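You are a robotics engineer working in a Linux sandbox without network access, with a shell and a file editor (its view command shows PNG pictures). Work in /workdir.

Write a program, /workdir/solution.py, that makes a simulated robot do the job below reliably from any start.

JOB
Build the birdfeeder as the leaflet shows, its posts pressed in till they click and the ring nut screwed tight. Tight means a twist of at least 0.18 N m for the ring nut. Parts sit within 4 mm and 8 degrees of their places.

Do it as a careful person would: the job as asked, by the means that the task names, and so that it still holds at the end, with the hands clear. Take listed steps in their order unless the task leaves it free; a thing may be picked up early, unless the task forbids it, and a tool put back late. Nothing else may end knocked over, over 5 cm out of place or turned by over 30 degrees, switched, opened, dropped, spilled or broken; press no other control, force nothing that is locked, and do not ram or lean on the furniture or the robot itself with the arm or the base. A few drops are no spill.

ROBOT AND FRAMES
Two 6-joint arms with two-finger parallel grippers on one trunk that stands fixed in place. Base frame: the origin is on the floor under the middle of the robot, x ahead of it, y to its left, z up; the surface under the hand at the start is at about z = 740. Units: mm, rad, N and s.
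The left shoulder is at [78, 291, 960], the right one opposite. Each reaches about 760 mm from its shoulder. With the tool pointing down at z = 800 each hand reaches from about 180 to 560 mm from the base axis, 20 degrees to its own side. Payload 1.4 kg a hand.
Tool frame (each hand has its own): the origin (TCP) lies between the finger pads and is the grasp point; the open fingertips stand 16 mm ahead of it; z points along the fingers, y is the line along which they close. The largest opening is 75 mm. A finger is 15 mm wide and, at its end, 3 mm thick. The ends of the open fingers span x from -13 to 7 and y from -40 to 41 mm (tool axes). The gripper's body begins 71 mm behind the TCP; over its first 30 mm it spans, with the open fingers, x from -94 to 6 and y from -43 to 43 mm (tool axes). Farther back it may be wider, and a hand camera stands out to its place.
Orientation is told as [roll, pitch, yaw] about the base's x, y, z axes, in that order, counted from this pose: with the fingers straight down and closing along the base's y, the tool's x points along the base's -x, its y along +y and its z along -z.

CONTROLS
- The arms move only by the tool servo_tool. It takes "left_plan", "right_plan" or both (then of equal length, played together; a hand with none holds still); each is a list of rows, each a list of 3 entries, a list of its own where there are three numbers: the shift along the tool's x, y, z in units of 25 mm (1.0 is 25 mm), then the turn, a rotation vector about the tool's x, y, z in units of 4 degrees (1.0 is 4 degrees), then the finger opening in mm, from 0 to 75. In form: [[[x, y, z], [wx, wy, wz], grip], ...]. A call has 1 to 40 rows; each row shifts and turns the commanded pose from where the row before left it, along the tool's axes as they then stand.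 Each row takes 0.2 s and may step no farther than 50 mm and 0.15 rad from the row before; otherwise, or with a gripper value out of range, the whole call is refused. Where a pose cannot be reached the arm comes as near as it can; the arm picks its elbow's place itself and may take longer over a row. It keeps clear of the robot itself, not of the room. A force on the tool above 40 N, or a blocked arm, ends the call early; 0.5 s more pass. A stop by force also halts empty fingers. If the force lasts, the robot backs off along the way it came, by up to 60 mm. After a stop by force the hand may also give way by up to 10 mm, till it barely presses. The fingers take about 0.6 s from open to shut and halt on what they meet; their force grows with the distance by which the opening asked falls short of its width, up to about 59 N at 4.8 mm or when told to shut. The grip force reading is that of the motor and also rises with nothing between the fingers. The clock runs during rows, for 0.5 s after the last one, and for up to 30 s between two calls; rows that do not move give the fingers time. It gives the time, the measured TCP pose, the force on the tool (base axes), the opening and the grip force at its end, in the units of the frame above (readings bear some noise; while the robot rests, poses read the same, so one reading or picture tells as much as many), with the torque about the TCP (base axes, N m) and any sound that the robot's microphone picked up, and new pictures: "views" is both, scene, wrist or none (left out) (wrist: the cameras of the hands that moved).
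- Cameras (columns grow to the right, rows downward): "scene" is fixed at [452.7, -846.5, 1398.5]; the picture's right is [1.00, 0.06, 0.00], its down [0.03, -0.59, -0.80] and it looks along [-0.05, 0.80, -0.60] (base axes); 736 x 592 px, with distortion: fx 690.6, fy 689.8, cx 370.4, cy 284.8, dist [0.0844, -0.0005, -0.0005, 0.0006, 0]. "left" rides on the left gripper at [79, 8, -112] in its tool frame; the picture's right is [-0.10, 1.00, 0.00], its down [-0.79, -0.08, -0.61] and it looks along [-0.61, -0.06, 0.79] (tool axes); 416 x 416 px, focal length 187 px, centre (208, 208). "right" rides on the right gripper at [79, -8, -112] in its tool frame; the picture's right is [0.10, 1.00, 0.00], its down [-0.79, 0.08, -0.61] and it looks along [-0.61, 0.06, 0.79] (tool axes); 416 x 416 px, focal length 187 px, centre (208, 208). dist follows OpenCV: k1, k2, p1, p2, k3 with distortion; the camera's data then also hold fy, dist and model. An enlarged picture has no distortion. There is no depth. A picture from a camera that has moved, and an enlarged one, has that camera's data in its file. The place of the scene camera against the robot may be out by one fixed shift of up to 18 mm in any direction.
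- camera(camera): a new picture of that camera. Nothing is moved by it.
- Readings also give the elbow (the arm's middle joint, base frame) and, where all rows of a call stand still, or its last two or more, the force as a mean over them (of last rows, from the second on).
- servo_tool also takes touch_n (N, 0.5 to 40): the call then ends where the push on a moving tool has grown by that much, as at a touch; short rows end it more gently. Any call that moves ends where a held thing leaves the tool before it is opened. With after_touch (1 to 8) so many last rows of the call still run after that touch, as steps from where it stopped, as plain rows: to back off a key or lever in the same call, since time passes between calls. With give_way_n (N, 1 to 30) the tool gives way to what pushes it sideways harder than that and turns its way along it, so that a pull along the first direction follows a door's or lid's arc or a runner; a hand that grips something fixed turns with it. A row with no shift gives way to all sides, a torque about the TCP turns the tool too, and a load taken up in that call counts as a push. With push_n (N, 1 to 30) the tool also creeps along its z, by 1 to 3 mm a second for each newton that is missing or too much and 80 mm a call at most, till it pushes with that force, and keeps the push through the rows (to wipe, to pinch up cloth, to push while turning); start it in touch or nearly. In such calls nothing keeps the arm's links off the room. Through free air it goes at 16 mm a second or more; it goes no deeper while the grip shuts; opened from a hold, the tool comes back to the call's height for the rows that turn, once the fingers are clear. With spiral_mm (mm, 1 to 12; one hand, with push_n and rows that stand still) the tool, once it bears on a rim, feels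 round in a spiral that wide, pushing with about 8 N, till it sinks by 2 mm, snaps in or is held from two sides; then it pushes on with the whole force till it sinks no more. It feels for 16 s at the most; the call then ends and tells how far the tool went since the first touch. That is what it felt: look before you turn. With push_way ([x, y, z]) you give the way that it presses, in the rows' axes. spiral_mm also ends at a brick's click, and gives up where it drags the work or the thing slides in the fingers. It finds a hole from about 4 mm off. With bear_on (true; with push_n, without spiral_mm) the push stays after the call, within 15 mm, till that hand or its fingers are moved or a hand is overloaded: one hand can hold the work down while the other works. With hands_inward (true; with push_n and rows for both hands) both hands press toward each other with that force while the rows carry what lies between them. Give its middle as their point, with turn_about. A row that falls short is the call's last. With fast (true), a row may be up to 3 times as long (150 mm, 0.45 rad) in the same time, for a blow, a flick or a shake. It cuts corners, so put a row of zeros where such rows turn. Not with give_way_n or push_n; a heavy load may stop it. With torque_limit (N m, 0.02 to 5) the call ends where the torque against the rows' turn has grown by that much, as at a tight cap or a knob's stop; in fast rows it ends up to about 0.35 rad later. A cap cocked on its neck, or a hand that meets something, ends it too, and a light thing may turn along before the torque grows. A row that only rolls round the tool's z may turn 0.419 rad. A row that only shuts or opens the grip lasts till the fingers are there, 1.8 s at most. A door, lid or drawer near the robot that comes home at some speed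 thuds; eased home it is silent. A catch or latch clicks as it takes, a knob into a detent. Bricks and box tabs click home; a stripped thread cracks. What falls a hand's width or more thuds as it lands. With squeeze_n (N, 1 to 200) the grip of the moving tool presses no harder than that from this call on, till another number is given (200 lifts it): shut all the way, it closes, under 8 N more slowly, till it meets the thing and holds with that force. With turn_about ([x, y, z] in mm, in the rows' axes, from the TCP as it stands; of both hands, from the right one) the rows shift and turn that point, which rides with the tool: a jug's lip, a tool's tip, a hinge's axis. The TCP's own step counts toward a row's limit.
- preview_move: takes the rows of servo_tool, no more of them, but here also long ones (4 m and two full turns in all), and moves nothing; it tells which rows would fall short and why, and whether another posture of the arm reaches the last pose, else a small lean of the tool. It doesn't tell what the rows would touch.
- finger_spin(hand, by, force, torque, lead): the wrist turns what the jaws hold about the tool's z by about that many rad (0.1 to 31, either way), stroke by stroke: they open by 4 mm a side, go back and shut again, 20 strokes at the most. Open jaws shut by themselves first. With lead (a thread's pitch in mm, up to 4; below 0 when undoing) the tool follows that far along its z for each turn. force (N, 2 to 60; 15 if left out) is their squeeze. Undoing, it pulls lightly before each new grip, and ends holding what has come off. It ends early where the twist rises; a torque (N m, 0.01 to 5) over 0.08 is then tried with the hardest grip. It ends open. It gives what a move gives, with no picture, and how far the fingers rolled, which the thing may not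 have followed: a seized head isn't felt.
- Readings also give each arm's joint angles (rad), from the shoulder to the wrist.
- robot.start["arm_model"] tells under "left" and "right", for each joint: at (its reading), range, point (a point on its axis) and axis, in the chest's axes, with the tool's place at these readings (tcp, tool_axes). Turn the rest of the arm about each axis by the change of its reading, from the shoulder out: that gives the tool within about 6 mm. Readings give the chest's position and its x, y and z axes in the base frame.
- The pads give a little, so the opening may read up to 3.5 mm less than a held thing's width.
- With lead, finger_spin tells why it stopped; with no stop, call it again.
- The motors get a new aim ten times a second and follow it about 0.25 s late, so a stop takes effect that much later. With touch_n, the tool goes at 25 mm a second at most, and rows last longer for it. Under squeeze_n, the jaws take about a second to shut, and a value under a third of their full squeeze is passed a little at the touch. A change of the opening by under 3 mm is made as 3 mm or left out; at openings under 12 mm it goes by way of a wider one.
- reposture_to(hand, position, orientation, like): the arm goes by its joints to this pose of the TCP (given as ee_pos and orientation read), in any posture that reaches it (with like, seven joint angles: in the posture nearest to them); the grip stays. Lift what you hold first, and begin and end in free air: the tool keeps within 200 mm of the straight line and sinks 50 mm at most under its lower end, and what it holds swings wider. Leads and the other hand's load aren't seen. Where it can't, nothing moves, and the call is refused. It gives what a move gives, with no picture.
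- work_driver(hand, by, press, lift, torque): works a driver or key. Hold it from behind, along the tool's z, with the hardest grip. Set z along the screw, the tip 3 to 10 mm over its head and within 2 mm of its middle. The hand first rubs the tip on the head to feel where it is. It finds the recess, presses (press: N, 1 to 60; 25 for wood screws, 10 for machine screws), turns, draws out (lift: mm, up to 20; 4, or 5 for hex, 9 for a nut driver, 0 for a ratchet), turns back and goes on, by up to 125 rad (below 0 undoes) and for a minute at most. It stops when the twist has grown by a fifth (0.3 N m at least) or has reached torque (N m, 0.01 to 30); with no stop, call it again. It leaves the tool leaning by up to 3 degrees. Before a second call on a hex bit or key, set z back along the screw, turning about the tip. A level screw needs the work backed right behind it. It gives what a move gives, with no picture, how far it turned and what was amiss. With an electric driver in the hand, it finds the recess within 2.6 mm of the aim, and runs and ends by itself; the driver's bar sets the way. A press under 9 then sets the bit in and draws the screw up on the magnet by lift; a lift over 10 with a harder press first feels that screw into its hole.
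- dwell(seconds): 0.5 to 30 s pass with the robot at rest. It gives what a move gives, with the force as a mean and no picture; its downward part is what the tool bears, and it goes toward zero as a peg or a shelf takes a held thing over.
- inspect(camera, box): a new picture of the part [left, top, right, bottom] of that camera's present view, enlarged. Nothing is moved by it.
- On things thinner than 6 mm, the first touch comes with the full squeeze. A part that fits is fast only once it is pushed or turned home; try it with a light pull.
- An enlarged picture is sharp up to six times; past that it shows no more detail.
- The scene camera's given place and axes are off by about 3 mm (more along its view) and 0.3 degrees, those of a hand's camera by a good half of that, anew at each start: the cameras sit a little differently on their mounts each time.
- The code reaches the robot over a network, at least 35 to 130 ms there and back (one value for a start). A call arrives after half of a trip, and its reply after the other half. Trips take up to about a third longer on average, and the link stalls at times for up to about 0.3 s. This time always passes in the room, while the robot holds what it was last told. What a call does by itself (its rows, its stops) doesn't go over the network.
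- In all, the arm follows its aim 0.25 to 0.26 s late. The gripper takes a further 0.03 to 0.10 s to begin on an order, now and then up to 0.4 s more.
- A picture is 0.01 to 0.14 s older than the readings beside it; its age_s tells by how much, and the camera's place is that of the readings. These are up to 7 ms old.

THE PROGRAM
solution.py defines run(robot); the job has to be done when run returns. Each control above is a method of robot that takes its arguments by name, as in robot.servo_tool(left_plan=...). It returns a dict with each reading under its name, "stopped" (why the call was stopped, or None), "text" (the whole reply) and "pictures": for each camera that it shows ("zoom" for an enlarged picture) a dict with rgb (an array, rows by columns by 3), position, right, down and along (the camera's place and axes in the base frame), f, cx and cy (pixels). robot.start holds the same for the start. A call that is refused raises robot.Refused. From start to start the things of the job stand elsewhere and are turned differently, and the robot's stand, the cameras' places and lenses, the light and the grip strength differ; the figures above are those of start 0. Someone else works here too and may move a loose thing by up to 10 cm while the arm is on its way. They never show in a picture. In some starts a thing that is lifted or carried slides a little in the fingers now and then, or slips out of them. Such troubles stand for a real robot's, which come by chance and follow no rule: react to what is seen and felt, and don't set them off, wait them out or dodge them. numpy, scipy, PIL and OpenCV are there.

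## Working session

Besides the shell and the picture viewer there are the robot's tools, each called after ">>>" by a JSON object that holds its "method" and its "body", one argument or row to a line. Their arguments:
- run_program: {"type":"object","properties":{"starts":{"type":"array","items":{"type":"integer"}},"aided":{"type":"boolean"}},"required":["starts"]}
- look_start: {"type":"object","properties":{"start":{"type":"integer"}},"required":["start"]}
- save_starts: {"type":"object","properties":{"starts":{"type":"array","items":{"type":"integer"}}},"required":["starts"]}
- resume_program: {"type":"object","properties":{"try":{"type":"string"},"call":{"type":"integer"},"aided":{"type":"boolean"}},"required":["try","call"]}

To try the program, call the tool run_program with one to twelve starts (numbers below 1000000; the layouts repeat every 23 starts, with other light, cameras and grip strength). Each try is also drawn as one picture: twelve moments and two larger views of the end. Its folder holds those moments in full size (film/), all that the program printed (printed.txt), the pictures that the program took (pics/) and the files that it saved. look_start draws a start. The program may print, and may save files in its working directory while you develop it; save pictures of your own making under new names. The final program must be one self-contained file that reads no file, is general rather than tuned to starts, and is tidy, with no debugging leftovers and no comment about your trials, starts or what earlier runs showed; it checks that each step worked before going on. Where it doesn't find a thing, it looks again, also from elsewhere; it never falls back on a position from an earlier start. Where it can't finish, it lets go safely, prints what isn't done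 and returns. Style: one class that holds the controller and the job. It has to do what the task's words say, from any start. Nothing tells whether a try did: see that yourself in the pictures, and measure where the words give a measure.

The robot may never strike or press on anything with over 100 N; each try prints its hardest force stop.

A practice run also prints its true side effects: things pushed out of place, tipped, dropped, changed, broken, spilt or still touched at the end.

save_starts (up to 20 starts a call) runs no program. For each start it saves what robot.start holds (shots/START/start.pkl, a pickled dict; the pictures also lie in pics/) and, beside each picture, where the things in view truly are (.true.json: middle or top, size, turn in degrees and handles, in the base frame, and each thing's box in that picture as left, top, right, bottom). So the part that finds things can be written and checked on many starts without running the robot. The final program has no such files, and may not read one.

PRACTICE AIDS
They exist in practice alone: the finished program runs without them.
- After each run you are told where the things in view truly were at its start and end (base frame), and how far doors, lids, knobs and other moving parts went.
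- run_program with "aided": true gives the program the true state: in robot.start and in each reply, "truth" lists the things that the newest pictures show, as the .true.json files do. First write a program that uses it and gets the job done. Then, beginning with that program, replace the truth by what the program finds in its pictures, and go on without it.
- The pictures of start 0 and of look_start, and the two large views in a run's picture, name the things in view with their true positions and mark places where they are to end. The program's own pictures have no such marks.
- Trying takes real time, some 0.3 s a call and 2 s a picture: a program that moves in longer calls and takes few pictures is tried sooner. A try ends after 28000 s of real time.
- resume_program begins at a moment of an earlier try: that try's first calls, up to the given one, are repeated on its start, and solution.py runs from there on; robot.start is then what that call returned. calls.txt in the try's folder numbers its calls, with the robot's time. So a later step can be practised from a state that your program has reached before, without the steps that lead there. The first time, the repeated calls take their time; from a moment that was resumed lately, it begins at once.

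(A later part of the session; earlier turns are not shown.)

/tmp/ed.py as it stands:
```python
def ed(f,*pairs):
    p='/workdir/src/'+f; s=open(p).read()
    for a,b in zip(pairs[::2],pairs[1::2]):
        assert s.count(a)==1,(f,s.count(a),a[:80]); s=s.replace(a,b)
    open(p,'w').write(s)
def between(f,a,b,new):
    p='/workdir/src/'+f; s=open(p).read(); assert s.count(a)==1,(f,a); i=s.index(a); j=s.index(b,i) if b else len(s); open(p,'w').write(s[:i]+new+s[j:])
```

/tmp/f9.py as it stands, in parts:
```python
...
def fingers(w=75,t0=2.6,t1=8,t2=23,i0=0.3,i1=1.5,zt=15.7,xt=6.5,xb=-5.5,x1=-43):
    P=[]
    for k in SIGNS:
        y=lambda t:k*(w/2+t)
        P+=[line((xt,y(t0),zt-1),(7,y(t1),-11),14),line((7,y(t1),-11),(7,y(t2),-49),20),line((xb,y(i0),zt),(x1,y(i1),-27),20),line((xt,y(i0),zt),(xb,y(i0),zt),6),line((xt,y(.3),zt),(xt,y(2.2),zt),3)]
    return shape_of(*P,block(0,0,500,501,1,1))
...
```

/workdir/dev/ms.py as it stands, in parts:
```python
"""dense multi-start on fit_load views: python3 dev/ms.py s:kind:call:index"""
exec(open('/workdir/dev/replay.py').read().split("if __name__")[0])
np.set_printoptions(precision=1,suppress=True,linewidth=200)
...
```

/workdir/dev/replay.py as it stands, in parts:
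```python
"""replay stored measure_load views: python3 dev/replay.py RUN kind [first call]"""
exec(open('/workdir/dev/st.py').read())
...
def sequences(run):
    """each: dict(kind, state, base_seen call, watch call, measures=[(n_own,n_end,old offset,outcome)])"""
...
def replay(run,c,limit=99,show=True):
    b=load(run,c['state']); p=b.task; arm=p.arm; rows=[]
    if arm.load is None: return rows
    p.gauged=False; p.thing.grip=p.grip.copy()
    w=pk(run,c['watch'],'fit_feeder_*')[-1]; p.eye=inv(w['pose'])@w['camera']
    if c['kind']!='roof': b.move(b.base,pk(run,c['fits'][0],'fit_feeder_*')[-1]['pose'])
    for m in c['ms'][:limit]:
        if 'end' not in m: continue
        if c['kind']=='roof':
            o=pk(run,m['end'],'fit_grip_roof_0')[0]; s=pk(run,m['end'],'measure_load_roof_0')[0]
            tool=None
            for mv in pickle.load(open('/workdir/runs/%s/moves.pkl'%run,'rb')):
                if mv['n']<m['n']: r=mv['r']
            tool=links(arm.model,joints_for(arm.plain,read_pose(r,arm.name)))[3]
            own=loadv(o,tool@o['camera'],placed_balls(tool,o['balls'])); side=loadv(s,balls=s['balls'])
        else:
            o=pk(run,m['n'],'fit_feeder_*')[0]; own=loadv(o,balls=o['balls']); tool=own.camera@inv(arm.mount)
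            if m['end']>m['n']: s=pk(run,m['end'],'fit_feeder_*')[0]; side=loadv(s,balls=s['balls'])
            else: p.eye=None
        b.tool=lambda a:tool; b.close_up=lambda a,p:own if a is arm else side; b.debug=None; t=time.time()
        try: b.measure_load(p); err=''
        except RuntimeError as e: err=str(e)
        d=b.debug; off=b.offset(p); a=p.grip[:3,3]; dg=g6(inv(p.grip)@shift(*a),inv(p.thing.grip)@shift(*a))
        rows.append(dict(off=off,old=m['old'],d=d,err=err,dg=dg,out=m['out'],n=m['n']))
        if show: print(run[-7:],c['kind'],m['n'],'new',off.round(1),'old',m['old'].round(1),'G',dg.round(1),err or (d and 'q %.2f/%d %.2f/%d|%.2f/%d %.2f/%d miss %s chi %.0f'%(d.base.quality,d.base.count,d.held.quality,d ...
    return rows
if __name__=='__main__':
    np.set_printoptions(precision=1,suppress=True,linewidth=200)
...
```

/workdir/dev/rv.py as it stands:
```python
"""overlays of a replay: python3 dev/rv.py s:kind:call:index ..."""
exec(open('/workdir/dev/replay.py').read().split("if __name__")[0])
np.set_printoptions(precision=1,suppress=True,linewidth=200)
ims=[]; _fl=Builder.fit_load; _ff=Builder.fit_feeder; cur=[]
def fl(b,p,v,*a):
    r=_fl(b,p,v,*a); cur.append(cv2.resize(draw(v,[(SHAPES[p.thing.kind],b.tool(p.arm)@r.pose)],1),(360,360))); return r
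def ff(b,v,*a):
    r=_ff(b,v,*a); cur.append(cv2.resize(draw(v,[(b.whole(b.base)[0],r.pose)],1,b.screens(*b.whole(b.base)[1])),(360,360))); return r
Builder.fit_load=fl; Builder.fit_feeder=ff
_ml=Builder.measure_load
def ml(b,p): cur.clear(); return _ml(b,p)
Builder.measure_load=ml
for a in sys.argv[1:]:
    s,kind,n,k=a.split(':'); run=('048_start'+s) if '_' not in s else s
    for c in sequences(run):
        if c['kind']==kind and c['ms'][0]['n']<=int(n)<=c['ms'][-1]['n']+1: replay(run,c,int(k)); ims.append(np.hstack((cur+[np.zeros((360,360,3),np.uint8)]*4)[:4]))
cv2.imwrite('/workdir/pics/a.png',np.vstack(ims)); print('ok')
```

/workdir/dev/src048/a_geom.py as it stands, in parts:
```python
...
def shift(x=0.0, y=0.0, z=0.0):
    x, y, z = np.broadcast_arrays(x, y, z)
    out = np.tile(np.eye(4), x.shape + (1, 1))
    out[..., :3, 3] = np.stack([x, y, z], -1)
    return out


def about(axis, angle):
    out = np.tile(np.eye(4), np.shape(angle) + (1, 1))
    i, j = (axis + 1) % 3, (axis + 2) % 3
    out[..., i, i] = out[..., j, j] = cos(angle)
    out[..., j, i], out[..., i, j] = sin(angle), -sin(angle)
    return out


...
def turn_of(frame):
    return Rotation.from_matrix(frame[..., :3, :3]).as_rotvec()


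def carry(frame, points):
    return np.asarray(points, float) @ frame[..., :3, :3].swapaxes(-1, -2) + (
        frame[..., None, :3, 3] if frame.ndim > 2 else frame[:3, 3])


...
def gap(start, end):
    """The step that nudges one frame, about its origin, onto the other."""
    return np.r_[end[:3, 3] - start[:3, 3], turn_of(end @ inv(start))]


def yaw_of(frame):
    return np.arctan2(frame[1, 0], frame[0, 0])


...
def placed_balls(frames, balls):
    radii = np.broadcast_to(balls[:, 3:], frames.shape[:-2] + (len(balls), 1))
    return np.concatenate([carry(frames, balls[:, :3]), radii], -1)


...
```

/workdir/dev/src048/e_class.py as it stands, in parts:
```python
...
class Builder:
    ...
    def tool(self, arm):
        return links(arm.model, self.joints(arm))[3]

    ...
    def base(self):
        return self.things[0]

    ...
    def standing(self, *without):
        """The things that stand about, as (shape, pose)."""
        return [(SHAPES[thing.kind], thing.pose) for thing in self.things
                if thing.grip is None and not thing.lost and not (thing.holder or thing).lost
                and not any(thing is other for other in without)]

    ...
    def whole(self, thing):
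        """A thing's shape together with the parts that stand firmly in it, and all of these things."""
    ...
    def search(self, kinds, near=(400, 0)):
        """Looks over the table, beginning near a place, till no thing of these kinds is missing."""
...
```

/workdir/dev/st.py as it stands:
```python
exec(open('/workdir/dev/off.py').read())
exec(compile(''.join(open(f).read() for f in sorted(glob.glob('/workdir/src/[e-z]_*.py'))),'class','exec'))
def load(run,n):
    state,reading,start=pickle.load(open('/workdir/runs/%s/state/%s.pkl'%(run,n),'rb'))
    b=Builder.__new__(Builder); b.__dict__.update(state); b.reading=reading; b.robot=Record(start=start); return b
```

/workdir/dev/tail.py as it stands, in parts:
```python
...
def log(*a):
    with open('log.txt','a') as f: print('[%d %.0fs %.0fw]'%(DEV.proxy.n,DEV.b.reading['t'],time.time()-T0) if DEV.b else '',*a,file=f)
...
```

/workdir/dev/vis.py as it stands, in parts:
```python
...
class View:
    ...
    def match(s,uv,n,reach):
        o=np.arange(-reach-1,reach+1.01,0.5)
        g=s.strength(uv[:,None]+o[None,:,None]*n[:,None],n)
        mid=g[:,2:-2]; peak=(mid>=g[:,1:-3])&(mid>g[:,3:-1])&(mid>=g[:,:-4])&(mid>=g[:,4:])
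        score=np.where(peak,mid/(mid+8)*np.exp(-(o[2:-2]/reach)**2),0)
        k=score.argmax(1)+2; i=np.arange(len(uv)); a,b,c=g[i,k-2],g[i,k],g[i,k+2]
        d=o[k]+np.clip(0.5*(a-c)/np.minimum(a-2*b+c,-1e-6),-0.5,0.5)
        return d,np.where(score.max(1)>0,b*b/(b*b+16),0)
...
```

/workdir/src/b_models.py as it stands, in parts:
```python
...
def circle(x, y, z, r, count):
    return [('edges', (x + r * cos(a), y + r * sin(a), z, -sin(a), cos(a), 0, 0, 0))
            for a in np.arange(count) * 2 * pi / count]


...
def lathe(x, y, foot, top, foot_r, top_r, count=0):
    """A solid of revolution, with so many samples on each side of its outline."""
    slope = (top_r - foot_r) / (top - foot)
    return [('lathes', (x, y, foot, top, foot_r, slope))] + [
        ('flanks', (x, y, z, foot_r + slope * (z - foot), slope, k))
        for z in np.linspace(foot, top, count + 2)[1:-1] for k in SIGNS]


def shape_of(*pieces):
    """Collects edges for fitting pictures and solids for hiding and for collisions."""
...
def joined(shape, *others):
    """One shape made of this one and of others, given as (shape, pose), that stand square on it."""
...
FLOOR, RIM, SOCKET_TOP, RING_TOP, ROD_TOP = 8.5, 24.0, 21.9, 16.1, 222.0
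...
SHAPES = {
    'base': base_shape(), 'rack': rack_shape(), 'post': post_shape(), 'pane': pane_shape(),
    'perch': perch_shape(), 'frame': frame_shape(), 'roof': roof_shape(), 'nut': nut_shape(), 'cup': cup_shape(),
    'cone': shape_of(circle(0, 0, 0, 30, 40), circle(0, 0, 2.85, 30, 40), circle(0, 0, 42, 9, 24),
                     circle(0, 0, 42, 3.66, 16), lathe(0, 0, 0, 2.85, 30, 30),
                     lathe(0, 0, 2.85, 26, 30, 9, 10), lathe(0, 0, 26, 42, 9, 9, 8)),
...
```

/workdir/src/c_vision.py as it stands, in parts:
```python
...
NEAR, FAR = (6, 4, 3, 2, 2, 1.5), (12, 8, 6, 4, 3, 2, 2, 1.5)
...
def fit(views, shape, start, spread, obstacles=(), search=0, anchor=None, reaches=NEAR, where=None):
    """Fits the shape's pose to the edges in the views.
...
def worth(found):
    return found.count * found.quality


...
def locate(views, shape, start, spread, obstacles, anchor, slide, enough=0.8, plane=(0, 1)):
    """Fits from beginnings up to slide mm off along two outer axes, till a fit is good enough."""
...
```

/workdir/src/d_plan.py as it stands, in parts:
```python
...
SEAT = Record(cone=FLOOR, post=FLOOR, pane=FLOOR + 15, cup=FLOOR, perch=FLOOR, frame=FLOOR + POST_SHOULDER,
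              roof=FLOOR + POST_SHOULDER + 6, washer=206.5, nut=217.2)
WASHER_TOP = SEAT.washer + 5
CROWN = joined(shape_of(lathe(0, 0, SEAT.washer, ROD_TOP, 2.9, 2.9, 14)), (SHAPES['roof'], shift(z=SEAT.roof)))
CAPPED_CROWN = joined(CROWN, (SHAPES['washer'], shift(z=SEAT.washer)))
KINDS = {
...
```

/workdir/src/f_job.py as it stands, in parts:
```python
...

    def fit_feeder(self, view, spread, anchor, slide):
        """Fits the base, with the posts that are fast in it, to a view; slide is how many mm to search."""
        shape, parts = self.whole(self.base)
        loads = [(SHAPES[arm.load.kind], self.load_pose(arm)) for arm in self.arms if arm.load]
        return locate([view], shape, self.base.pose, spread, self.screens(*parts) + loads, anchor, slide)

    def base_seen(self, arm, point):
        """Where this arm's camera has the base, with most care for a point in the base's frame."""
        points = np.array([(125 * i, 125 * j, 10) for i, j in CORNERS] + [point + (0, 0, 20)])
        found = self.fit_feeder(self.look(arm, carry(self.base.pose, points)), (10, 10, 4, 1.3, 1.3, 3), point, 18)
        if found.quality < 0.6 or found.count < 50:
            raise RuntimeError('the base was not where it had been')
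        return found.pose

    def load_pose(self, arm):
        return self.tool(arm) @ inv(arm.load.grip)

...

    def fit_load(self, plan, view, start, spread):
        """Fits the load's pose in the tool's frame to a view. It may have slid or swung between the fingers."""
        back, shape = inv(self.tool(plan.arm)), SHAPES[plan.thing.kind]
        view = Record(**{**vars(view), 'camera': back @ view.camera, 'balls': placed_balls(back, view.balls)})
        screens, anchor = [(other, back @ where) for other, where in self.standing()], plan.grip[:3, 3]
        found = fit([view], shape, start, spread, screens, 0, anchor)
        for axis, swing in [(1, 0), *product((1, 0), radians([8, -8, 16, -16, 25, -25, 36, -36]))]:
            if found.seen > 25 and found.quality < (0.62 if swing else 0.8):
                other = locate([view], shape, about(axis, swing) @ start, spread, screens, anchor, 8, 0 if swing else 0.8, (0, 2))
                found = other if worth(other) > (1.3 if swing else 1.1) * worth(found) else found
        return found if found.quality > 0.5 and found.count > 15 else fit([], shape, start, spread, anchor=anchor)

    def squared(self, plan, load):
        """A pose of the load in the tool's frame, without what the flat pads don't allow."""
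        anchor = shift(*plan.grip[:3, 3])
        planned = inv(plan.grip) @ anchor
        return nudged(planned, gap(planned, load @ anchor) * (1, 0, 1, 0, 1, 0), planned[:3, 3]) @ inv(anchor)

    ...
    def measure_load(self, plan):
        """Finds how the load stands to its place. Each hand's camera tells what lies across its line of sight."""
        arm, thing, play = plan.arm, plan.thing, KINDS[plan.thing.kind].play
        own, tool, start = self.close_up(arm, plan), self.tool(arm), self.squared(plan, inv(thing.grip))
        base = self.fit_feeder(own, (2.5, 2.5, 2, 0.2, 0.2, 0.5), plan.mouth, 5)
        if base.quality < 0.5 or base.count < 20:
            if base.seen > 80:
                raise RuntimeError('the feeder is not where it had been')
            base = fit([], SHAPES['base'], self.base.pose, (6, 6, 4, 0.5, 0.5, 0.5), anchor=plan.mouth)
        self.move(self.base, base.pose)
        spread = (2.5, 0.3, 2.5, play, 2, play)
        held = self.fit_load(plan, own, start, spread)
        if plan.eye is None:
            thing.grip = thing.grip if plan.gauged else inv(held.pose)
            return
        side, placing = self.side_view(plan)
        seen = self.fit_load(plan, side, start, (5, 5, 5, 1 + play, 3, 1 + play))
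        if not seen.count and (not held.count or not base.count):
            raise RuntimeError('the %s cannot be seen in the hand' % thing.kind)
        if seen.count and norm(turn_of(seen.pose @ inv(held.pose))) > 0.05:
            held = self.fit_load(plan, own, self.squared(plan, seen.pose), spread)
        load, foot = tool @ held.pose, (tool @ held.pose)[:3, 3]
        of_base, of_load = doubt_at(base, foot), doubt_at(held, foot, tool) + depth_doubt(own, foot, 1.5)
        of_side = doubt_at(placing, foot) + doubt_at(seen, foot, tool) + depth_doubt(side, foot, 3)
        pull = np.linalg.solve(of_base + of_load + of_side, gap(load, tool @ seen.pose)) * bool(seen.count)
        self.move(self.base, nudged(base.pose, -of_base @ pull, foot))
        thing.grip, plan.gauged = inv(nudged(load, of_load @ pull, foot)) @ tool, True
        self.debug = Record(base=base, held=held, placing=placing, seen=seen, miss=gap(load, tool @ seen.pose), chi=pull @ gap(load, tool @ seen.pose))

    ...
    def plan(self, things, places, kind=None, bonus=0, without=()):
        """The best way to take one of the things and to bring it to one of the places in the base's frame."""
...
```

View /workdir/pics/a.png

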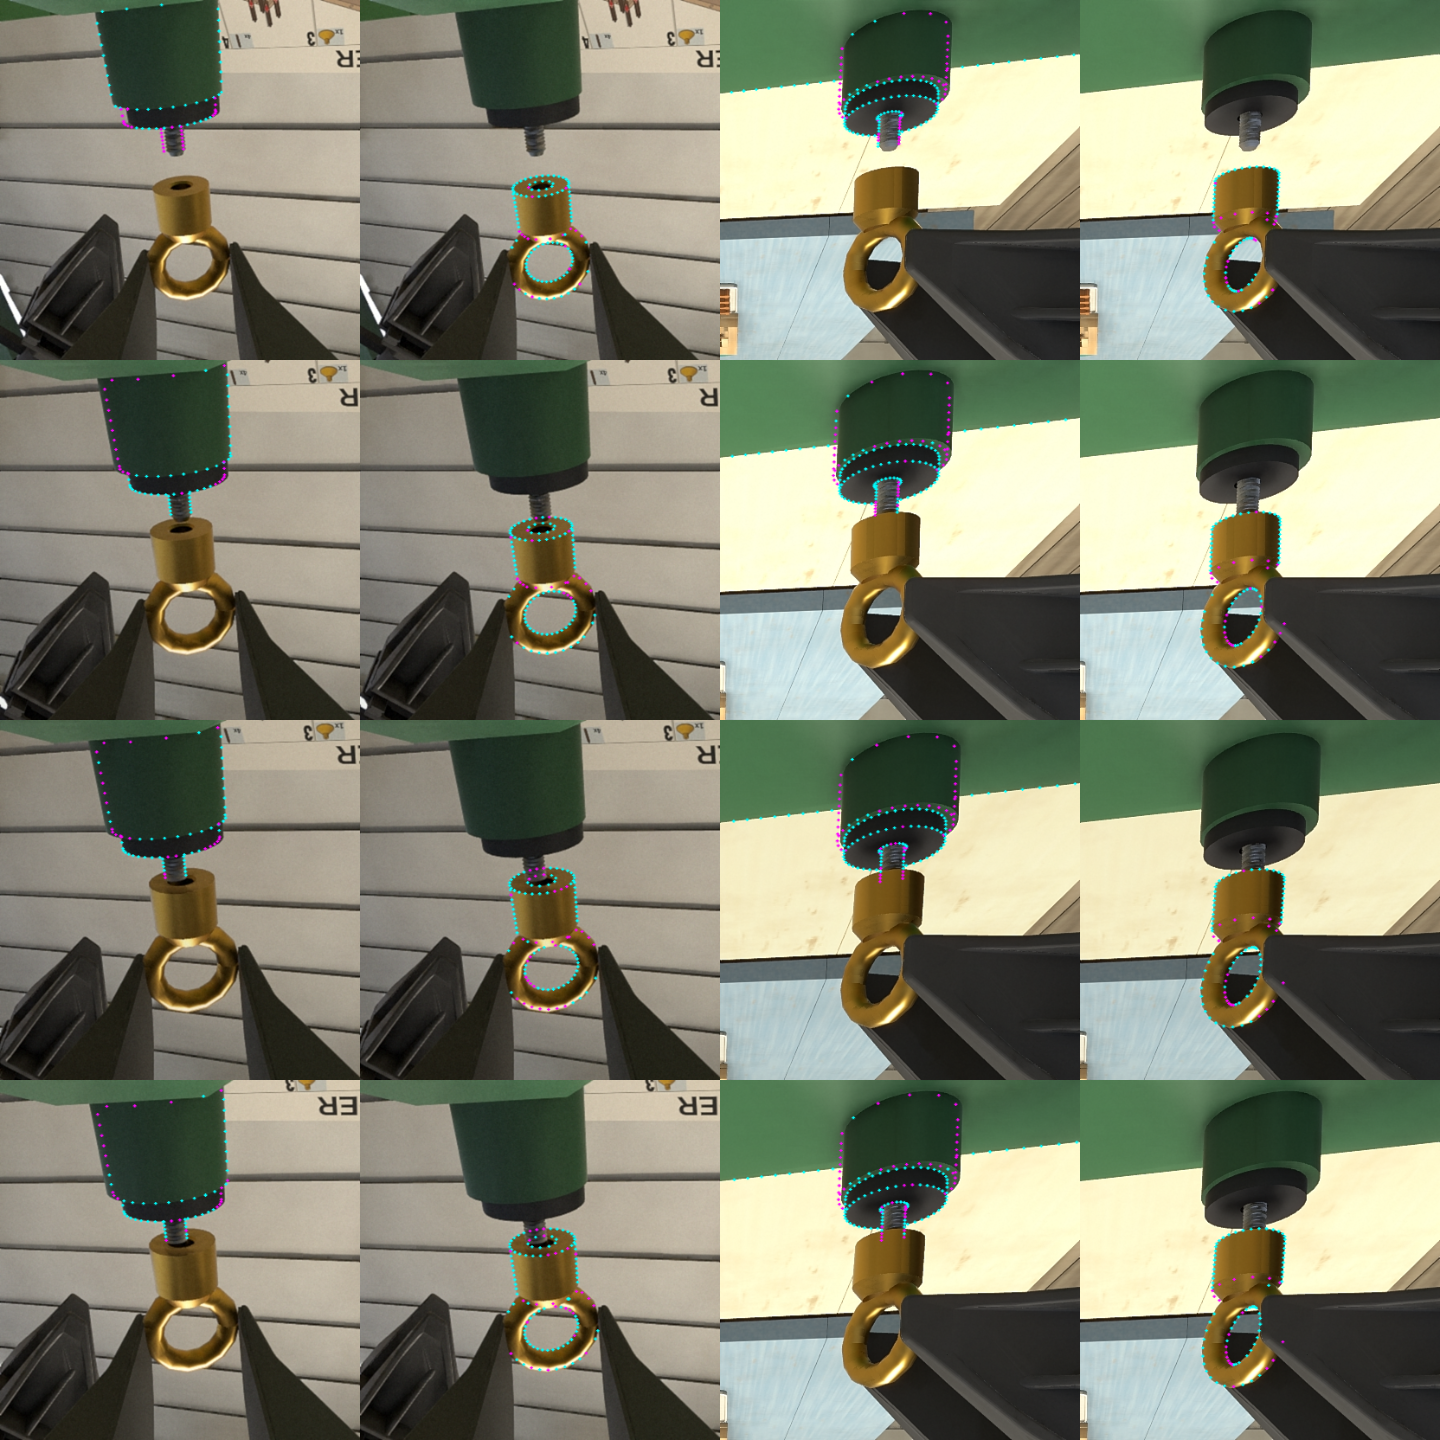

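```bash
cd /workdir && ls shots | tr '\n' ' '; python3 - <<'EOF'
import json,glob,os
for s in sorted(os.listdir('shots'),key=int):
    seen={}
    for f in glob.glob('shots/%s/pics/*.true.json'%s):
        d=json.load(open(f)); d=d if isinstance(d,list) else d.get('things',d)
        for t in d:
            seen[t['name']]=t
    print(s,int(s)%23,[ (round(t['centre'][2]),t.get('tilt')) for n,t in seen.items() if 'perch' in n],[(t['centre'][2],t.get('tilt')) for n,t in seen.items() if 'nut' in n])
EOF
grep -n "perch" runs/048_start10/log.txt | head -12 | cut -c1-160
```

```text
0 1 10 11 2 23 24 25 26 27 28 29 3 30 31 32 33 34 4 46 47 48 49 5 50 51 52 53 6 7 8 9 0 0 [(761, 0)] []
1 1 [(761, 0)] []
2 2 [(761, 0)] []
3 3 [(761, 0)] []
4 4 [(761, 0)] []
5 5 [(761, 0)] []
6 6 [(761, 0)] []
7 7 [(761, 0)] []
8 8 [(761, 0)] []
9 9 [(761, 0)] []
10 10 [(746, 90)] []
11 11 [(761, 0)] []
23 0 [(761, 0)] []
24 1 [(761, 0)] []
25 2 [(761, 0)] []
26 3 [(761, 0)] []
27 4 [(761, 0)] []
28 5 [(761, 0)] []
29 6 [(761, 0)] []
30 7 [(761, 0)] []
31 8 [(761, 0)] []
32 9 [(761, 0)] []
33 10 [(746, 90)] []
34 11 [(761, 0)] []
46 0 [(761, 0)] []
47 1 [(761, 0)] []
48 2 [(761, 0)] []
49 3 [(761, 0)] []
50 4 [(761, 0)] []
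51 5 [(761, 0)] []
52 6 [(761, 0)] []
53 7 [(761, 0)] []
25:[77 173s 163w] scan left ['cone', 'cup', 'perch', 'washer', 'nut']
28:[81 180s 180w] scan left ['cone', 'cup', 'perch', 'washer', 'nut']
30:[84 187s 194w] scan left ['cone', 'cup', 'perch', 'washer']
32:[87 191s 198w] scan left ['cup', 'perch', 'washer']
33:[89 195s 203w] scan left ['cup', 'perch', 'washer']
37:[94 199s 210w] scan left ['cup', 'perch']
38:[96 201s 214w] scan left ['cup', 'perch']
39:[98 205s 218w] scan left ['cup', 'perch']
40:[100 207s 221w] scan left ['cup', 'perch']
42:[103 212s 228w] scan left ['perch']
43:[105 217s 233w] scan left ['perch']
44:[107 217s 237w]   identify perch no s0.29/0.47 q0.40 46 [744.3 241.  744.7 -69.1 -60.5  66.3]
```

```bash
cd /workdir && cat > /tmp/e1.py <<'EOF'
exec(open('/workdir/dev/ed.py').read())
between('src/f_job.py','    def fit_load(','    def squared(','''    def fit_load(self, plan, view, start, spread, usual):
        """Fits the load's pose in the tool's frame to a view. Where the quality falls short of the usual one,
        the load may have slid or swung between the fingers."""
        back, shape = inv(self.tool(plan.arm)), SHAPES[plan.thing.kind]
        view = Record(**{**vars(view), 'camera': back @ view.camera, 'balls': placed_balls(back, view.balls)})
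        screens, anchor = [(other, back @ where) for other, where in self.standing()], plan.grip[:3, 3]
        best = first = fit([view], shape, start, spread, screens, 0, anchor)
        for k in range(90):
            slide, swing, enough = (2.3 * k ** 0.5, 0.1, usual - 0.07) if k < 50 else (k % 7, 0.7, min(usual - 0.07, 0.62))
            if first.seen < 25 or best.quality > enough:
                break
            slid = shift(slide * cos(2.4 * k), 0, slide * sin(2.4 * k)) @ about(1, swing * sin(1.7 * k)) @ start
            best = max(best, fit([view], shape, slid, spread, screens, 6, anchor, FAR), key=worth)
        best = best if worth(best) > 1.15 * worth(first) else first
        return best if best.quality > 0.5 and best.count > 15 else fit([], shape, start, spread, anchor=anchor)

''')
between('src/f_job.py','    def fit_feeder(','    def base_seen(','''    def fit_feeder(self, view, spread, anchor, slide):
        """Fits the base, with the posts that are fast in it, to a view; slide is how many mm to search.
        For a load that goes on above the roof, it is the end of the rod that counts."""
        shape, parts = self.whole(self.base)
        loads = [(SHAPES[arm.load.kind], self.load_pose(arm)) for arm in self.arms if arm.load]
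        found = locate([view], shape, self.base.pose, spread, self.screens(*parts) + loads, anchor, slide)
        if loads and shape in (CROWN, CAPPED_CROWN) and slide < 10:
            start = shift(*carry(self.base.pose, anchor) - carry(found.pose, anchor)) @ found.pose
            end = fit([view], ROD_END, start, (*spread[:3], 0.1, 0.1, 0.1), self.screens(self.base) + loads, 0, anchor,
                      where=found.pose)
            found = end if end.quality > 0.6 and end.count > 20 else found
        return found

''')
ed('src/f_job.py','''        held = self.fit_load(plan, own, start, spread)
''','''        held = self.fit_load(plan, own, start, spread, plan.usual[0])
        plan.usual[0] = held.quality
''','''        seen = self.fit_load(plan, side, start, (5, 5, 5, 1 + play, 3, 1 + play))
''','''        start = start if plan.gauged else self.squared(plan, held.pose)
        seen = self.fit_load(plan, side, start, (5, 5, 5, 1 + play, 3, 1 + play), plan.usual[1])
        plan.usual[1] = seen.quality
''','''        if seen.count and norm(turn_of(seen.pose @ inv(held.pose))) > 0.05:
            held = self.fit_load(plan, own, self.squared(plan, seen.pose), spread)
''','''        if seen.count and norm(gap(held.pose, seen.pose) / (5, 5, 5, 0.05, 0.05, 0.05)) > 1:
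            other = self.fit_load(plan, own, self.squared(plan, seen.pose), spread, 0)
            held = other if worth(other) > 0.85 * worth(held) else held
''')
ed('src/d_plan.py','''CROWN = joined(shape_of(lathe(0, 0, SEAT.washer, ROD_TOP, 2.9, 2.9, 14)), (SHAPES['roof'], shift(z=SEAT.roof)))
''','''ROD_END = shape_of(lathe(0, 0, SEAT.washer, ROD_TOP - 0.8, 2.9, 2.9, 30), circle(0, 0, ROD_TOP, 2.2, 14))
CROWN = joined(shape_of(lathe(0, 0, SEAT.washer, ROD_TOP, 2.9, 2.9, 14)), (SHAPES['roof'], shift(z=SEAT.roof)))
''')
ed('src/f_job.py',"if loads and shape in (CROWN, CAPPED_CROWN) and slide < 10:","if loads and shape.low[2] > RIM and slide < 10:")
ed('dev/replay.py',"p.gauged=False;","p.gauged=False; p.usual=[0.95,0.95];")
EOF
python3 /tmp/e1.py && python3 dev/replay.py 10:post:185:4 8:perch:858:4 2>&1 | cut -c1-200;  python3 dev/rv.py 0:nut:829:2 0:nut:829:3 0:nut:829:4 0:nut:829:6 2>&1 | tail -7 | cut -c1-200; nproc
```

```text
_start0 nut 828 new [-4.   0.6 18. ] old [-3.9  0.6 18.1] G [-0.7  0.1  1.8  3.8 -1.1  0.4] q 0.60/40 0.87/100|0.69/108 0.72/62 miss [-0.3 -1.6  0.4] chi 1  0.7s
_start0 nut 831 new [-0.9  0.  14.5] old [-0.8  0.  14.5] G [-0.8  0.1  1.8  3.4 -1.2  0.2] q 0.61/43 0.84/97|0.68/106 0.73/63 miss [-0.9 -1.9  0.3] chi 3  0.7s
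_start0 nut 834 new [0.5 0.  7.9] old [-0.2 -0.1  7.4] G [-2.1 -0.1  5.5  4.5 -1.3  0.6] q 0.66/48 0.81/91|0.68/104 0.73/66 miss [ 3.8 -2.9  1.5] chi 13 try [-0.27  0.67  5.  ] 0.8s
_start0 nut 839 new [-1.7  0.1  4.6] old [-2.3  0.2  4.2] G [-2.6 -0.1  6.4  4.3 -0.1  0.6] q 0.66/47 0.74/78|0.66/97 0.74/67 miss [ 3.9 -3.4  1.3] chi 23  1.3s
_start0 nut 842 new [ 0.1 -0.4  6.5] old [-0.6 -0.4  6.1] G [-2.6 -0.1  6.2  4.  -0.3  0.6] q 0.70/49 0.75/80|0.65/97 0.79/70 miss [ 3.2 -2.7  1.7] chi 6 try [-0.85  0.42  4.22] 1.3s
_start0 nut 847 new [-1.4  0.4  4.5] old [-2.2  0.2  4. ] G [-2.9 -0.1  6.2  4.7  0.9  0.8] q 0.66/46 0.80/86|0.66/96 0.80/72 miss [ 4.  -2.7  1.9] chi 10  0.4s
ok
2Traceback (most recent call last):
  File "/tmp/e1.py", line 2, in <module>
    between('src/f_job.py','    def fit_load(','    def squared(','''    def fit_load(self, plan, view, start, spread, usual):
    ~~~~~~~^^^^^^^^^^^^^^^^^^^^^^^^^^^^^^^^^^^^^^^^^^^^^^^^^^^^^^^^^^^^^^^^^^^^^^^^^^^^^^^^^^^^^^^^^^^^^^^^^^^^^^^^^^^^^^^^^^^
            """Fits the load's pose in the tool's frame to a view. Where the quality falls short of the usual one,
            ^^^^^^^^^^^^^^^^^^^^^^^^^^^^^^^^^^^^^^^^^^^^^^^^^^^^^^^^^^^^^^^^^^^^^^^^^^^^^^^^^^^^^^^^^^^^^^^^^^^^^^
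    ...<13 lines>...
    
    
    ''')
    ^^^^
  File "<string>", line 7, in between
FileNotFoundError: [Errno 2] No such file or directory: '/workdir/src/src/f_job.py'
```

View /workdir/pics/a.png

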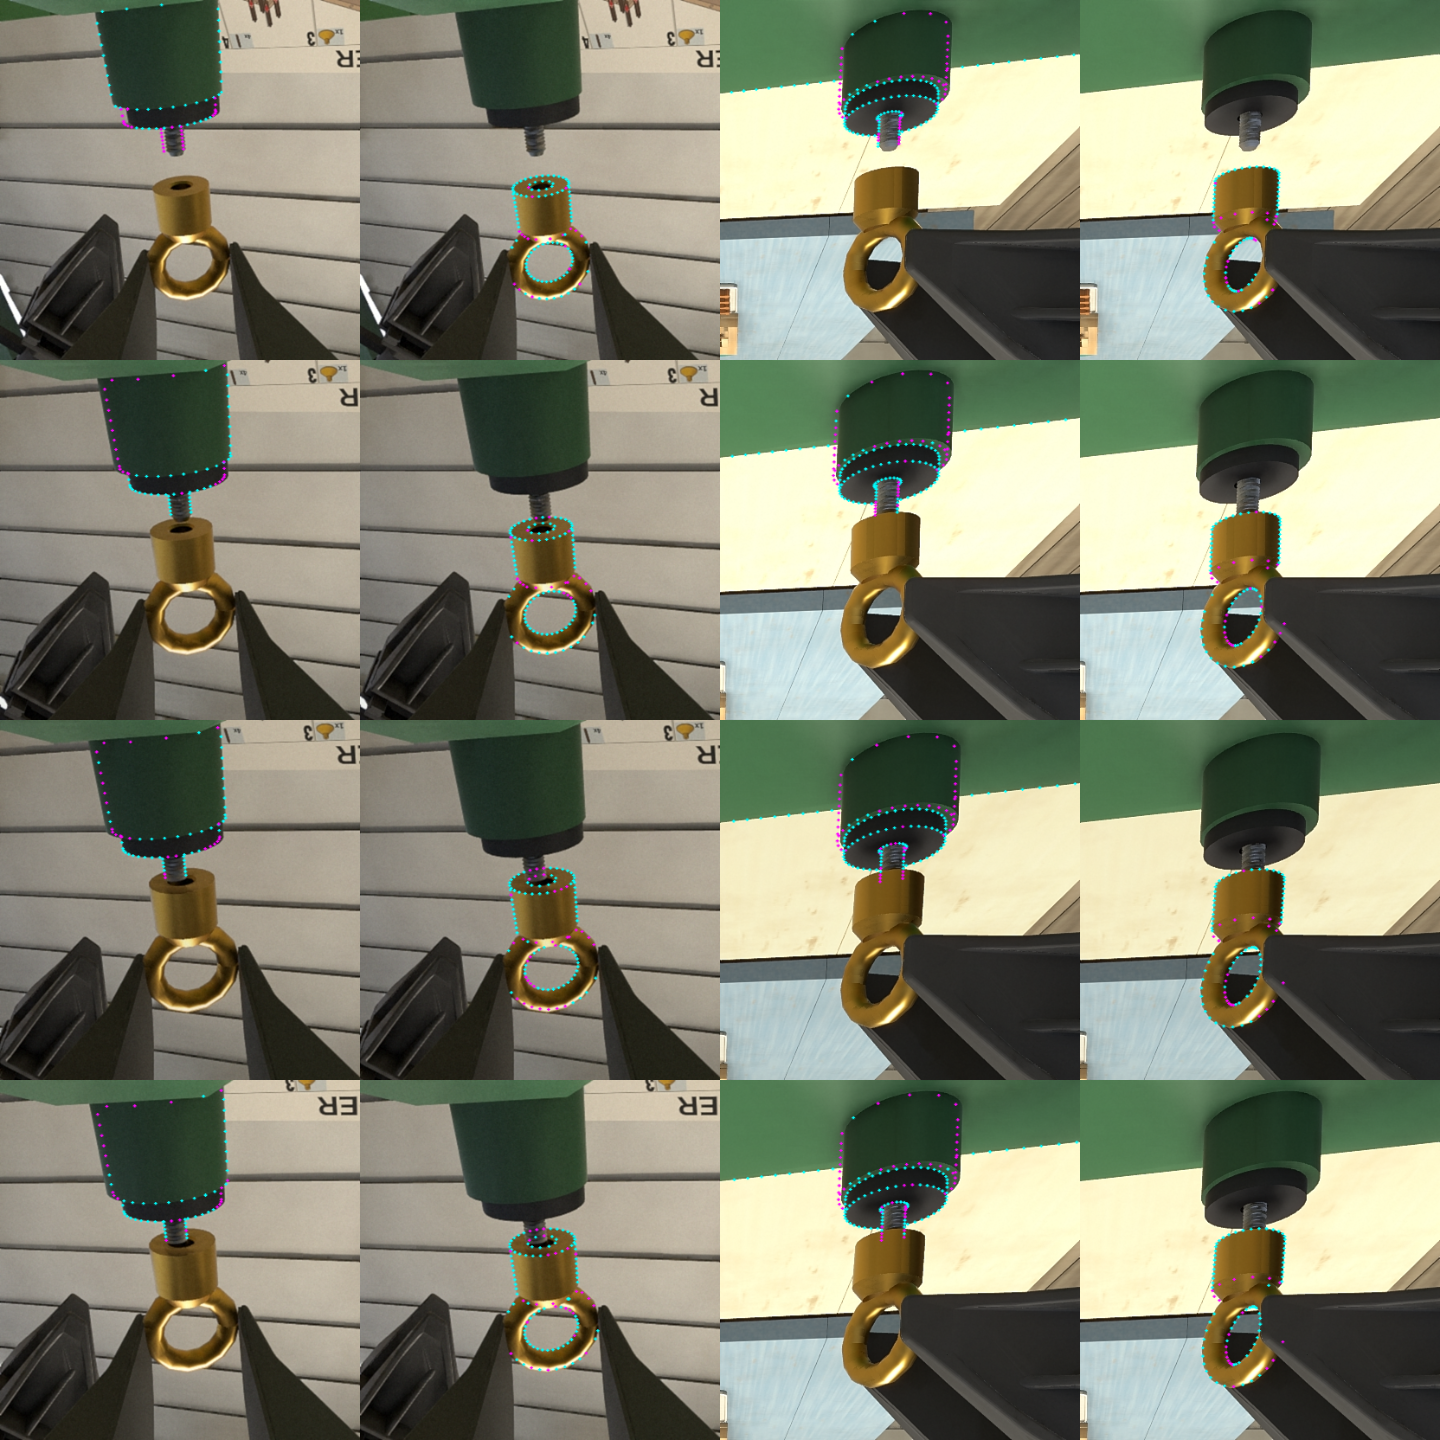

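```bash
cd /workdir && cat dev/ed.py && sed -i "s#'src/#'#g; s#'dev/replay.py'#'../dev/replay.py'#" /tmp/e1.py && python3 /tmp/e1.py && python3 dev/replay.py 10:post:185:4 8:perch:858:4 0:nut::7 2>&1 | cut -c1-200
```

```text
def ed(f,*pairs):
    p='/workdir/src/'+f; s=open(p).read()
    for a,b in zip(pairs[::2],pairs[1::2]):
        assert s.count(a)==1,(f,s.count(a),a[:80]); s=s.replace(a,b)
    open(p,'w').write(s)
def between(f,a,b,new):
    p='/workdir/src/'+f; s=open(p).read(); assert s.count(a)==1,(f,a); i=s.index(a); j=s.index(b,i) if b else len(s); open(p,'w').write(s[:i]+new+s[j:])
start10 post 184 new [14.4 -2.3 27.1] old [13.3 -2.  36.7] G [ 6.6 -0.1  6.4  0.1 -5.8  0.1] q 0.95/310 0.86/99|0.97/227 0.88/110 miss [ 0.6  0.6 -0.2] chi 17  1.7s
start10 post 188 new [ 3.   1.6 15. ] old [ 2.4  1.7 24.9] G [ 7.5 -0.1  5.1  0.1 -6.6 -0. ] q 0.95/361 0.90/105|0.97/185 0.90/110 miss [0.  0.7 0.4] chi 1  0.2s
start10 post 191 new [ 2.9  1.1 14.1] old [ 2.6  1.2 28. ] G [ 8.  -0.1  4.1  0.1 -5.9 -0.1] q 0.95/353 0.86/83|0.98/184 0.92/108 miss [-0.   0.6  0.6] chi 1  0.2s
start10 post 194 new [ 3.5  1.1 14.5] old [ 3.8  1.  28.9] G [ 8.2 -0.1  3.1  0.2 -1.9 -0.4] q 0.90/313 0.90/107|0.97/178 0.90/104 miss [-0.1  1.2  0.5] chi 2  0.2s
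_start8 perch 857 new [ -4.9 -11.1 130.3] old [  0.  -10.7 130.4] G [10.1 -0.3 -5.1  0.  -1.2 -0. ] q 0.76/184 0.93/55|0.73/191 0.93/99 miss [-1.   1.4  0.6] chi 1  1.2s
_start8 perch 861 new [-6.5  0.  25.5] old [-1.6  0.2 25.2] G [10.1 -0.3 -5.1  0.  -1.2 -0. ] None  0.1s
_start8 perch 863 new [-5.6 -0.8 17.2] old [-0.7 -0.7 16.9] G [10.1 -0.3 -5.1  0.  -1.2 -0. ] None  0.1s
_start8 perch 865 new [-5.  -0.5 19.1] old [-0.1 -0.3 18.7] G [10.1 -0.3 -5.1  0.  -1.2 -0. ] None try [-0.77  0.   16.5 ] 0.1s
_start0 nut 828 new [-3.   1.  18.2] old [-3.9  0.6 18.1] G [-1.2  0.1  2.9  4.6 -1.   0.6] q 0.80/32 0.87/100|0.89/48 0.77/69 miss [ 1.8 -1.5  1.1] chi 4  3.4s
_start0 nut 831 new [ 0.1  0.5 14.7] old [-0.8  0.  14.5] G [-1.4  0.1  3.5  4.2 -1.3  0.3] q 0.89/32 0.82/93|0.85/44 0.81/73 miss [ 0.3 -1.   0.4] chi 3  0.3s
_start0 nut 834 new [0.7 0.4 7.7] old [-0.2 -0.1  7.4] G [-1.5  0.1  3.8  4.5 -1.3  0.5] q 1.00/30 0.80/89|0.94/34 0.75/66 miss [ 1.7 -1.6  0.9] chi 2 try [-0.27  0.67  5.  ] 0.3s
_start0 nut 839 new [-1.7  0.4  5. ] old [-2.3  0.2  4.2] G [-2.9 -0.1  6.8  4.4 -0.2  0.6] q 0.63/45 0.80/85|0.85/22 0.75/68 miss [ 4.1 -2.9  0.9] chi 9  0.4s
_start0 nut 842 new [ 0.2 -0.1  7.3] old [-0.6 -0.4  6.1] G [-2.5  0.   6.   3.9  0.   0.2] q 0.90/27 0.73/78|0.86/31 0.76/69 miss [ 2.3 -1.7  0.3] chi 4 try [-0.85  0.42  4.22] 0.4s
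_start0 nut 847 new [-1.4  0.6  5.2] old [-2.2  0.2  4. ] G [-2.5  0.2  5.3  4.8  1.5  0.5] q 0.79/22 0.75/78|0.72/21 0.79/71 miss [ 2.2 -1.6  0.3] chi 8  0.4s
_start0 nut 850 new [0.3 0.4 7.1] old [0.5 0.2 5.5] G [-2.2  0.1  4.2  4.9  1.5  0.9] q 0.88/21 0.82/86|0.79/27 0.70/64 miss [ 2.8 -1.9  0. ] chi 7 try [1.16 0.7  3.44] 1.8s
```

```bash
cd /workdir && awk '/install nut/{f=1} f' runs/048_start0/log.txt | grep -v "fit \|measure_load" | sed -n '8,36p' | cut -c1-190
```

```text
[823 1099s 1549w] line_up 
[825 1105s 1556w] watch  
[827 1110s 1562w]   eye [  42.02 -239.07  110.83] 66/49/0
[829 1110s 1564w]   seen True [-3.93  0.63 18.07] rot [ 0.38  0.14 -0.7 ] F [-0.4, 0.0, 0.8] lag [ 0.13 -1.74  7.  ] w 27.8
[830 1112s 1565w]     step<line_up [-0.52 -0.73 15.69] rot [ 0.07 -0.2  -0.3 ] F [-1.6, 1.6, 1.0] lag [ 0.81 -2.27  5.16] w 27.8
[832 1112s 1567w]   seen True [-0.82  0.02 14.46] rot [ 0.06 -0.14 -1.41] F [-1.6, 1.6, 1.0] lag [-0.04 -2.26  6.33] w 27.8
[832 1112s 1567w]   offset [-0.82  0.02 14.46]
[832 1112s 1567w] CHECKPOINT lined nut
[832 1112s 1567w] enter 
[833 1113s 1569w]     step<enter [ 0.13 -0.86  8.45] rot [ 0.02 -0.24  0.2 ] F [0.5, 0.6, 2.8] lag [ 0.86 -2.12  5.19] w 27.8
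[835 1113s 1570w]   seen True [-0.21 -0.08  7.35] rot [ 0.25 -0.15 -0.99] F [0.5, 0.6, 2.8] lag [ 0.08 -2.36  6.13] w 27.8
[836 1115s 1573w]     glide<enter [-0.27  0.67  5.  ] rot [-0.13 -0.77 -0.96] F [-2.0, 2.0, 2.2] lag [-0.44 -2.52  0.64] w 27.8
[837 1116s 1577w]     glide<reach [-2.19  0.25 12.84] rot [ 0.66  0.67 -0.12] F [2.3, 0.2, -3.0] lag [-0.41 -1.92  3.77] w 27.8
[838 1117s 1580w]     glide<reach [-2.21 -0.21  5.14] rot [ 0.83  0.95 -0.06] F [-0.4, 0.4, 1.7] lag [-0.05 -1.88  2.38] w 27.8
[840 1117s 1583w]   seen True [-2.3   0.19  4.22] rot [ 1.29  2.14 -1.09] F [-0.4, 0.4, 1.7] lag [-0.87 -1.56  3.9 ] w 27.8
[841 1119s 1588w]     step<enter [-0.92 -1.18  7.75] rot [-0.    0.7  -0.29] F [1.2, 0.4, 0.8] lag [ 0.09 -2.1   2.84] w 27.8
[843 1119s 1590w]   seen True [-0.57 -0.41  6.1 ] rot [-0.13  0.71 -1.37] F [1.2, 0.4, 0.8] lag [-0.82 -1.92  4.06] w 27.8
[844 1120s 1592w]     glide<enter [-0.85  0.42  4.22] rot [-0.55  0.1  -1.27] F [-1.4, 1.0, 2.8] lag [-1.41 -2.3  -0.66] w 27.8
[845 1121s 1597w]     glide<reach [-2.19 -0.23 14.21] rot [0.02 0.77 0.17] F [0.7, -0.3, -2.8] lag [ 0.01 -2.19  2.42] w 27.8
[846 1122s 1600w]     glide<reach [-1.9  -0.28  5.12] rot [0.18 1.05 0.17] F [-0.3, 0.2, 2.8] lag [-0.03 -1.85  2.43] w 27.8
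[848 1122s 1603w]   seen True [-2.21  0.2   4.01] rot [ 0.7   2.17 -0.6 ] F [-0.3, 0.2, 2.8] lag [-1.19 -1.99  3.65] w 27.8
[849 1124s 1607w]     step<enter [-0.06 -1.03  6.26] rot [ 0.37  0.59 -0.26] F [-0.2, 0.3, 2.1] lag [-0.26 -1.49  3.98] w 27.8
[851 1124s 1610w]   seen True [0.48 0.25 5.5 ] rot [-0.17  0.36 -0.25] F [-0.2, 0.3, 2.1] lag [-0.98 -1.57  5.23] w 27.8
[852 1124s 1615w]    reply {'stopped': 'stopped in row 2 (left hand): the held thing left the tool; the commanded pose is now the measured one', 'heard': 'thud'} []
[852 1128s 1615w]     glide<enter [1.16 0.7  3.44] rot [-0.52 -0.13 -0.36] F [-0.2, 0.0, 3.1] lag [0. 0. 0.] w 0.0
[853 1129s 1619w]     glide<reach [ 0.71  0.04 16.53] rot [-0.37 -0.17 -0.01] F [1.0, 0.6, -2.6] lag [0.   0.57 0.36] w 0.0
[854 1130s 1620w]     glide<reach [0.68 0.   7.2 ] rot [-0.14  0.12 -0.01] F [-0.4, 0.4, 1.8] lag [-0.04  0.6   0.57] w 0.0
[856 1130s 1623w]   seen False [1.01 4.4  7.4 ] rot [-0.17  0.13  0.08] F [-0.4, 0.4, 1.8] lag [-0.85  0.46  1.72] w 0.0
[857 1133s 1626w]     step<enter [ 0.97 -0.3   8.16] rot [ 0.05  0.28 -0.06] F [0.2, 0.5, 2.5] lag [0.22 1.2  0.74] w 0.0
```

```bash
cd /workdir && cat > dev/rall.py <<'EOF'
exec(open('/workdir/dev/replay.py').read().split("if __name__")[0])
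np.set_printoptions(precision=1,suppress=True,linewidth=200)
for s in sys.argv[1:]:
    run='048_start'+s
    for c in sequences(run):
        try: replay(run,c,3)
        except Exception as e: print(run,c['kind'],'ERR',repr(e)[:80])
        sys.stdout.flush()
EOF
(OMP_NUM_THREADS=1 python3 dev/rall.py 0 1 2 3 4 5 > /tmp/ra.txt 2>&1 &) ; (OMP_NUM_THREADS=1 python3 dev/rall.py 6 7 8 9 10 11 > /tmp/rb.txt 2>&1 &); sleep 5; grep -h "RAISED" runs/048_start*/log.txt | grep -E "install|persist|survey|screw" | sed -E 's/^\[[^]]*\] //' | sort | uniq -c | sort -rn
```

```text
     14 install RAISED the base was not where it had been
     10 install RAISED the nut cannot be brought to its place
      6 install RAISED the post cannot be watched
      6 install RAISED the nut cannot be watched
      6 install RAISED the cone cannot be seen in the hand
      5 install RAISED there is no free way for the left hand
      5 install RAISED the perch lies so that it cannot be gripped
      5 install RAISED a cup cannot be found
      2 install RAISED the rack was not where it had been
      2 install RAISED the perch does not go in
      2 install RAISED the pane does not go in
      2 install RAISED the cup was not gripped well
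      1 install RAISED the perch was not where it had been
      1 install RAISED the nut does not slide home
      1 install RAISED the nut did not come up with the hand
      1 install RAISED the left hand met something
      1 install RAISED the left arm was stopped on its way
      1 install RAISED the cup was not where it had been
      1 install RAISED the cone does not slide home
      1 install RAISED the cone cannot be watched
```

```bash
cd /workdir && for s in 0 1 2 3 4 5 6 7 8 9 10 11; do echo "== $s: $(grep -E 'install RAISED|calibrate RAISED|refind [a-z]|left the tool|DONE' runs/048_start$s/log.txt | sed -E 's/ [0-9]+w\]//; s/install RAISED the //; s/reply.*left the tool.*/LEFT/' | awk '{k=$0; sub(/^[^ ]* [^ ]* /,"",k); if(k!=p) printf "%s | ", $0; p=k}' | cut -c1-420)"; done; ls runs/048_start5; head -c 1500 runs/048_start5/printed.txt
```

```text
== 0: [157 268s post cannot be watched | [533 733s refind cup left | [546 746s cup was not where it had been | [852 1124s    LEFT | [861 1138s nut does not slide home | [869 1150s nut cannot be brought to its place | 
== 1: [141 213s cone cannot be seen in the hand | [631 813s refind perch left | [633 813s perch was not where it had been | [635 813s perch lies so that it cannot be gripped | 
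== 2: [311 430s post cannot be watched | [574 690s pane does not go in | [1144 1340s nut cannot be watched | 
== 3: [524 785s cup was not gripped well | [685 1100s install RAISED a cup cannot be found | 
== 4: [234 371s post cannot be watched | [458 632s left arm was stopped on its way | [739 963s perch does not go in | [1053 1378s    LEFT | [1113 1547s DONE | 
== 5: [158 275s cone cannot be watched | [182 310s refind rack left | [197 330s rack was not where it had been | [202 343s refind rack left | [207 354s rack was not where it had been | [222 377s base was not where it had been | 
== 6: [50 108s refind rack right | [959 1178s    LEFT | [1055 1443s DONE | 
== 7: [893 1178s    LEFT | [994 1440s DONE | 
== 8: [66 129s refind base right | [110 224s refind rack right | [124 247s refind base left | [664 976s cup was not gripped well | [762 1109s base was not where it had been | [948 1288s perch does not go in | [951 1290s install RAISED there is no free way for the left hand | 
== 9: [192 339s cone does not slide home | [201 349s cone cannot be seen in the hand | [215 366s base was not where it had been | 
== 10: [37 86s refind rack right | [211 356s left hand met something | [330 493s base was not where it had been | 
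== 11: [49 112s refind rack right | [830 1118s    LEFT | [830 1119s nut did not come up with the hand | [845 1155s nut cannot be brought to its place | 
calls.txt
film
film.png
log.txt
moves.pkl
pics
printed.txt
solution.py
state
v
Setback: the cone cannot be watched.
Setback: the rack was not where it had been.
Setback: the rack was not where it had been.
Setback: the base was not where it had been.
Setback: the base was not where it had been.
Setback: the base was not where it had been.
Setback: the base was not where it had been.
EXC
```

```bash
cd /workdir && cat > /tmp/b.py <<'EOF'
exec(open('/workdir/dev/off.py').read())
import re
for s in range(12):
    run='048_start%d'%s; out=[]; last=None
    for l in open('runs/%s/log.txt'%run):
        if 'identify base OK' in l or 'identify rack OK' in l: m=re.match(r'\[(\d+).*identify (\w+).*\[(.*)\]',l); out.append('%s@%s %s'%(m[2],m[1],np.array(m[3].split()[:2],float).round()))
    for n in sorted(int(f[:-4]) for f in os.listdir('runs/%s/state'%run) if f.endswith('pkl')):
        st=pickle.load(open('runs/%s/state/%d.pkl'%(run,n),'rb'))[0]; p=st['things'][0].pose
        if last is None or norm((p-last)[:2,3])>8: out.append('B@%d %s %.0f'%(n,p[:2,3].round(),np.degrees(yaw_of(p)))); last=p
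    print(s,'; '.join(out))
EOF
python3 /tmp/b.py; cat /tmp/ra.txt /tmp/rb.txt | wc -l
```

```text
220Traceback (most recent call last):
  File "/tmp/b.py", line 7, in <module>
    for n in sorted(int(f[:-4]) for f in os.listdir('runs/%s/state'%run) if f.endswith('pkl')):
                                         ^^
NameError: name 'os' is not defined. Did you mean: 'cos'? Or did you forget to import 'os'?
```

```bash
cd /workdir && sed -i 's/^import re/import re,os/' /tmp/b.py && python3 /tmp/b.py; cat /tmp/ra.txt /tmp/rb.txt | wc -l
```

```text
0 base@7 [439.  95.]; rack@8 [ 517. -208.]; B@111 [435. 100.] -90
1 base@7 [516.  73.]; rack@8 [ 571. -245.]; B@123 [514.  71.] -103; B@149 [506.  74.] -102; B@435 [515.  70.] -103
2 base@8 [456. 140.]; rack@9 [ 526. -142.]; B@114 [465. 139.] 80; B@446 [472. 135.] 79; B@574 [497. 138.] 73; B@681 [509. 136.] 72
3 base@7 [438.   9.]; rack@49 [ 535. -298.]; B@151 [439.   3.] 178
4 base@7 [454. 137.]; rack@20 [ 479. -146.]; B@124 [454. 142.] -83
5 base@7 [435.  57.]; rack@21 [ 535. -245.]; rack@197 [ 537. -239.]; rack@207 [ 537. -236.]; B@137 [430.  66.] 95
6 base@7 [473.  -5.]; rack@34 [ 529. -275.]; rack@54 [ 534. -294.]; B@151 [481.  -6.] 91
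7 base@7 [413.  34.]; rack@35 [ 512. -286.]; B@142 [401.  27.] -92
8 base@27 [476.  41.]; rack@60 [ 579. -299.]; base@74 [476.   4.]; base@85 [476.   4.]; base@96 [471.  28.]; rack@115 [ 564. -252.]; base@131 [476.   4.]; base@141 [442.  42.]; base@156 [442.  42.]; base@171 [443.  40.]; base@183 [475.   4.]; B@269 [442.  41.] -98
9 base@7 [401. -51.]; rack@32 [ 515. -325.]; B@157 [422. -67.] 174; B@201 [412. -70.] 174; B@211 [413. -90.] 178
10 base@7 [376.  62.]; rack@21 [ 536. -234.]; rack@41 [ 523. -243.]; B@133 [355.  51.] -92; B@211 [348.  57.] -91
11 base@7 [434.  12.]; rack@33 [ 493. -296.]; rack@53 [ 481. -281.]; B@141 [408.  16.] -89
238
```

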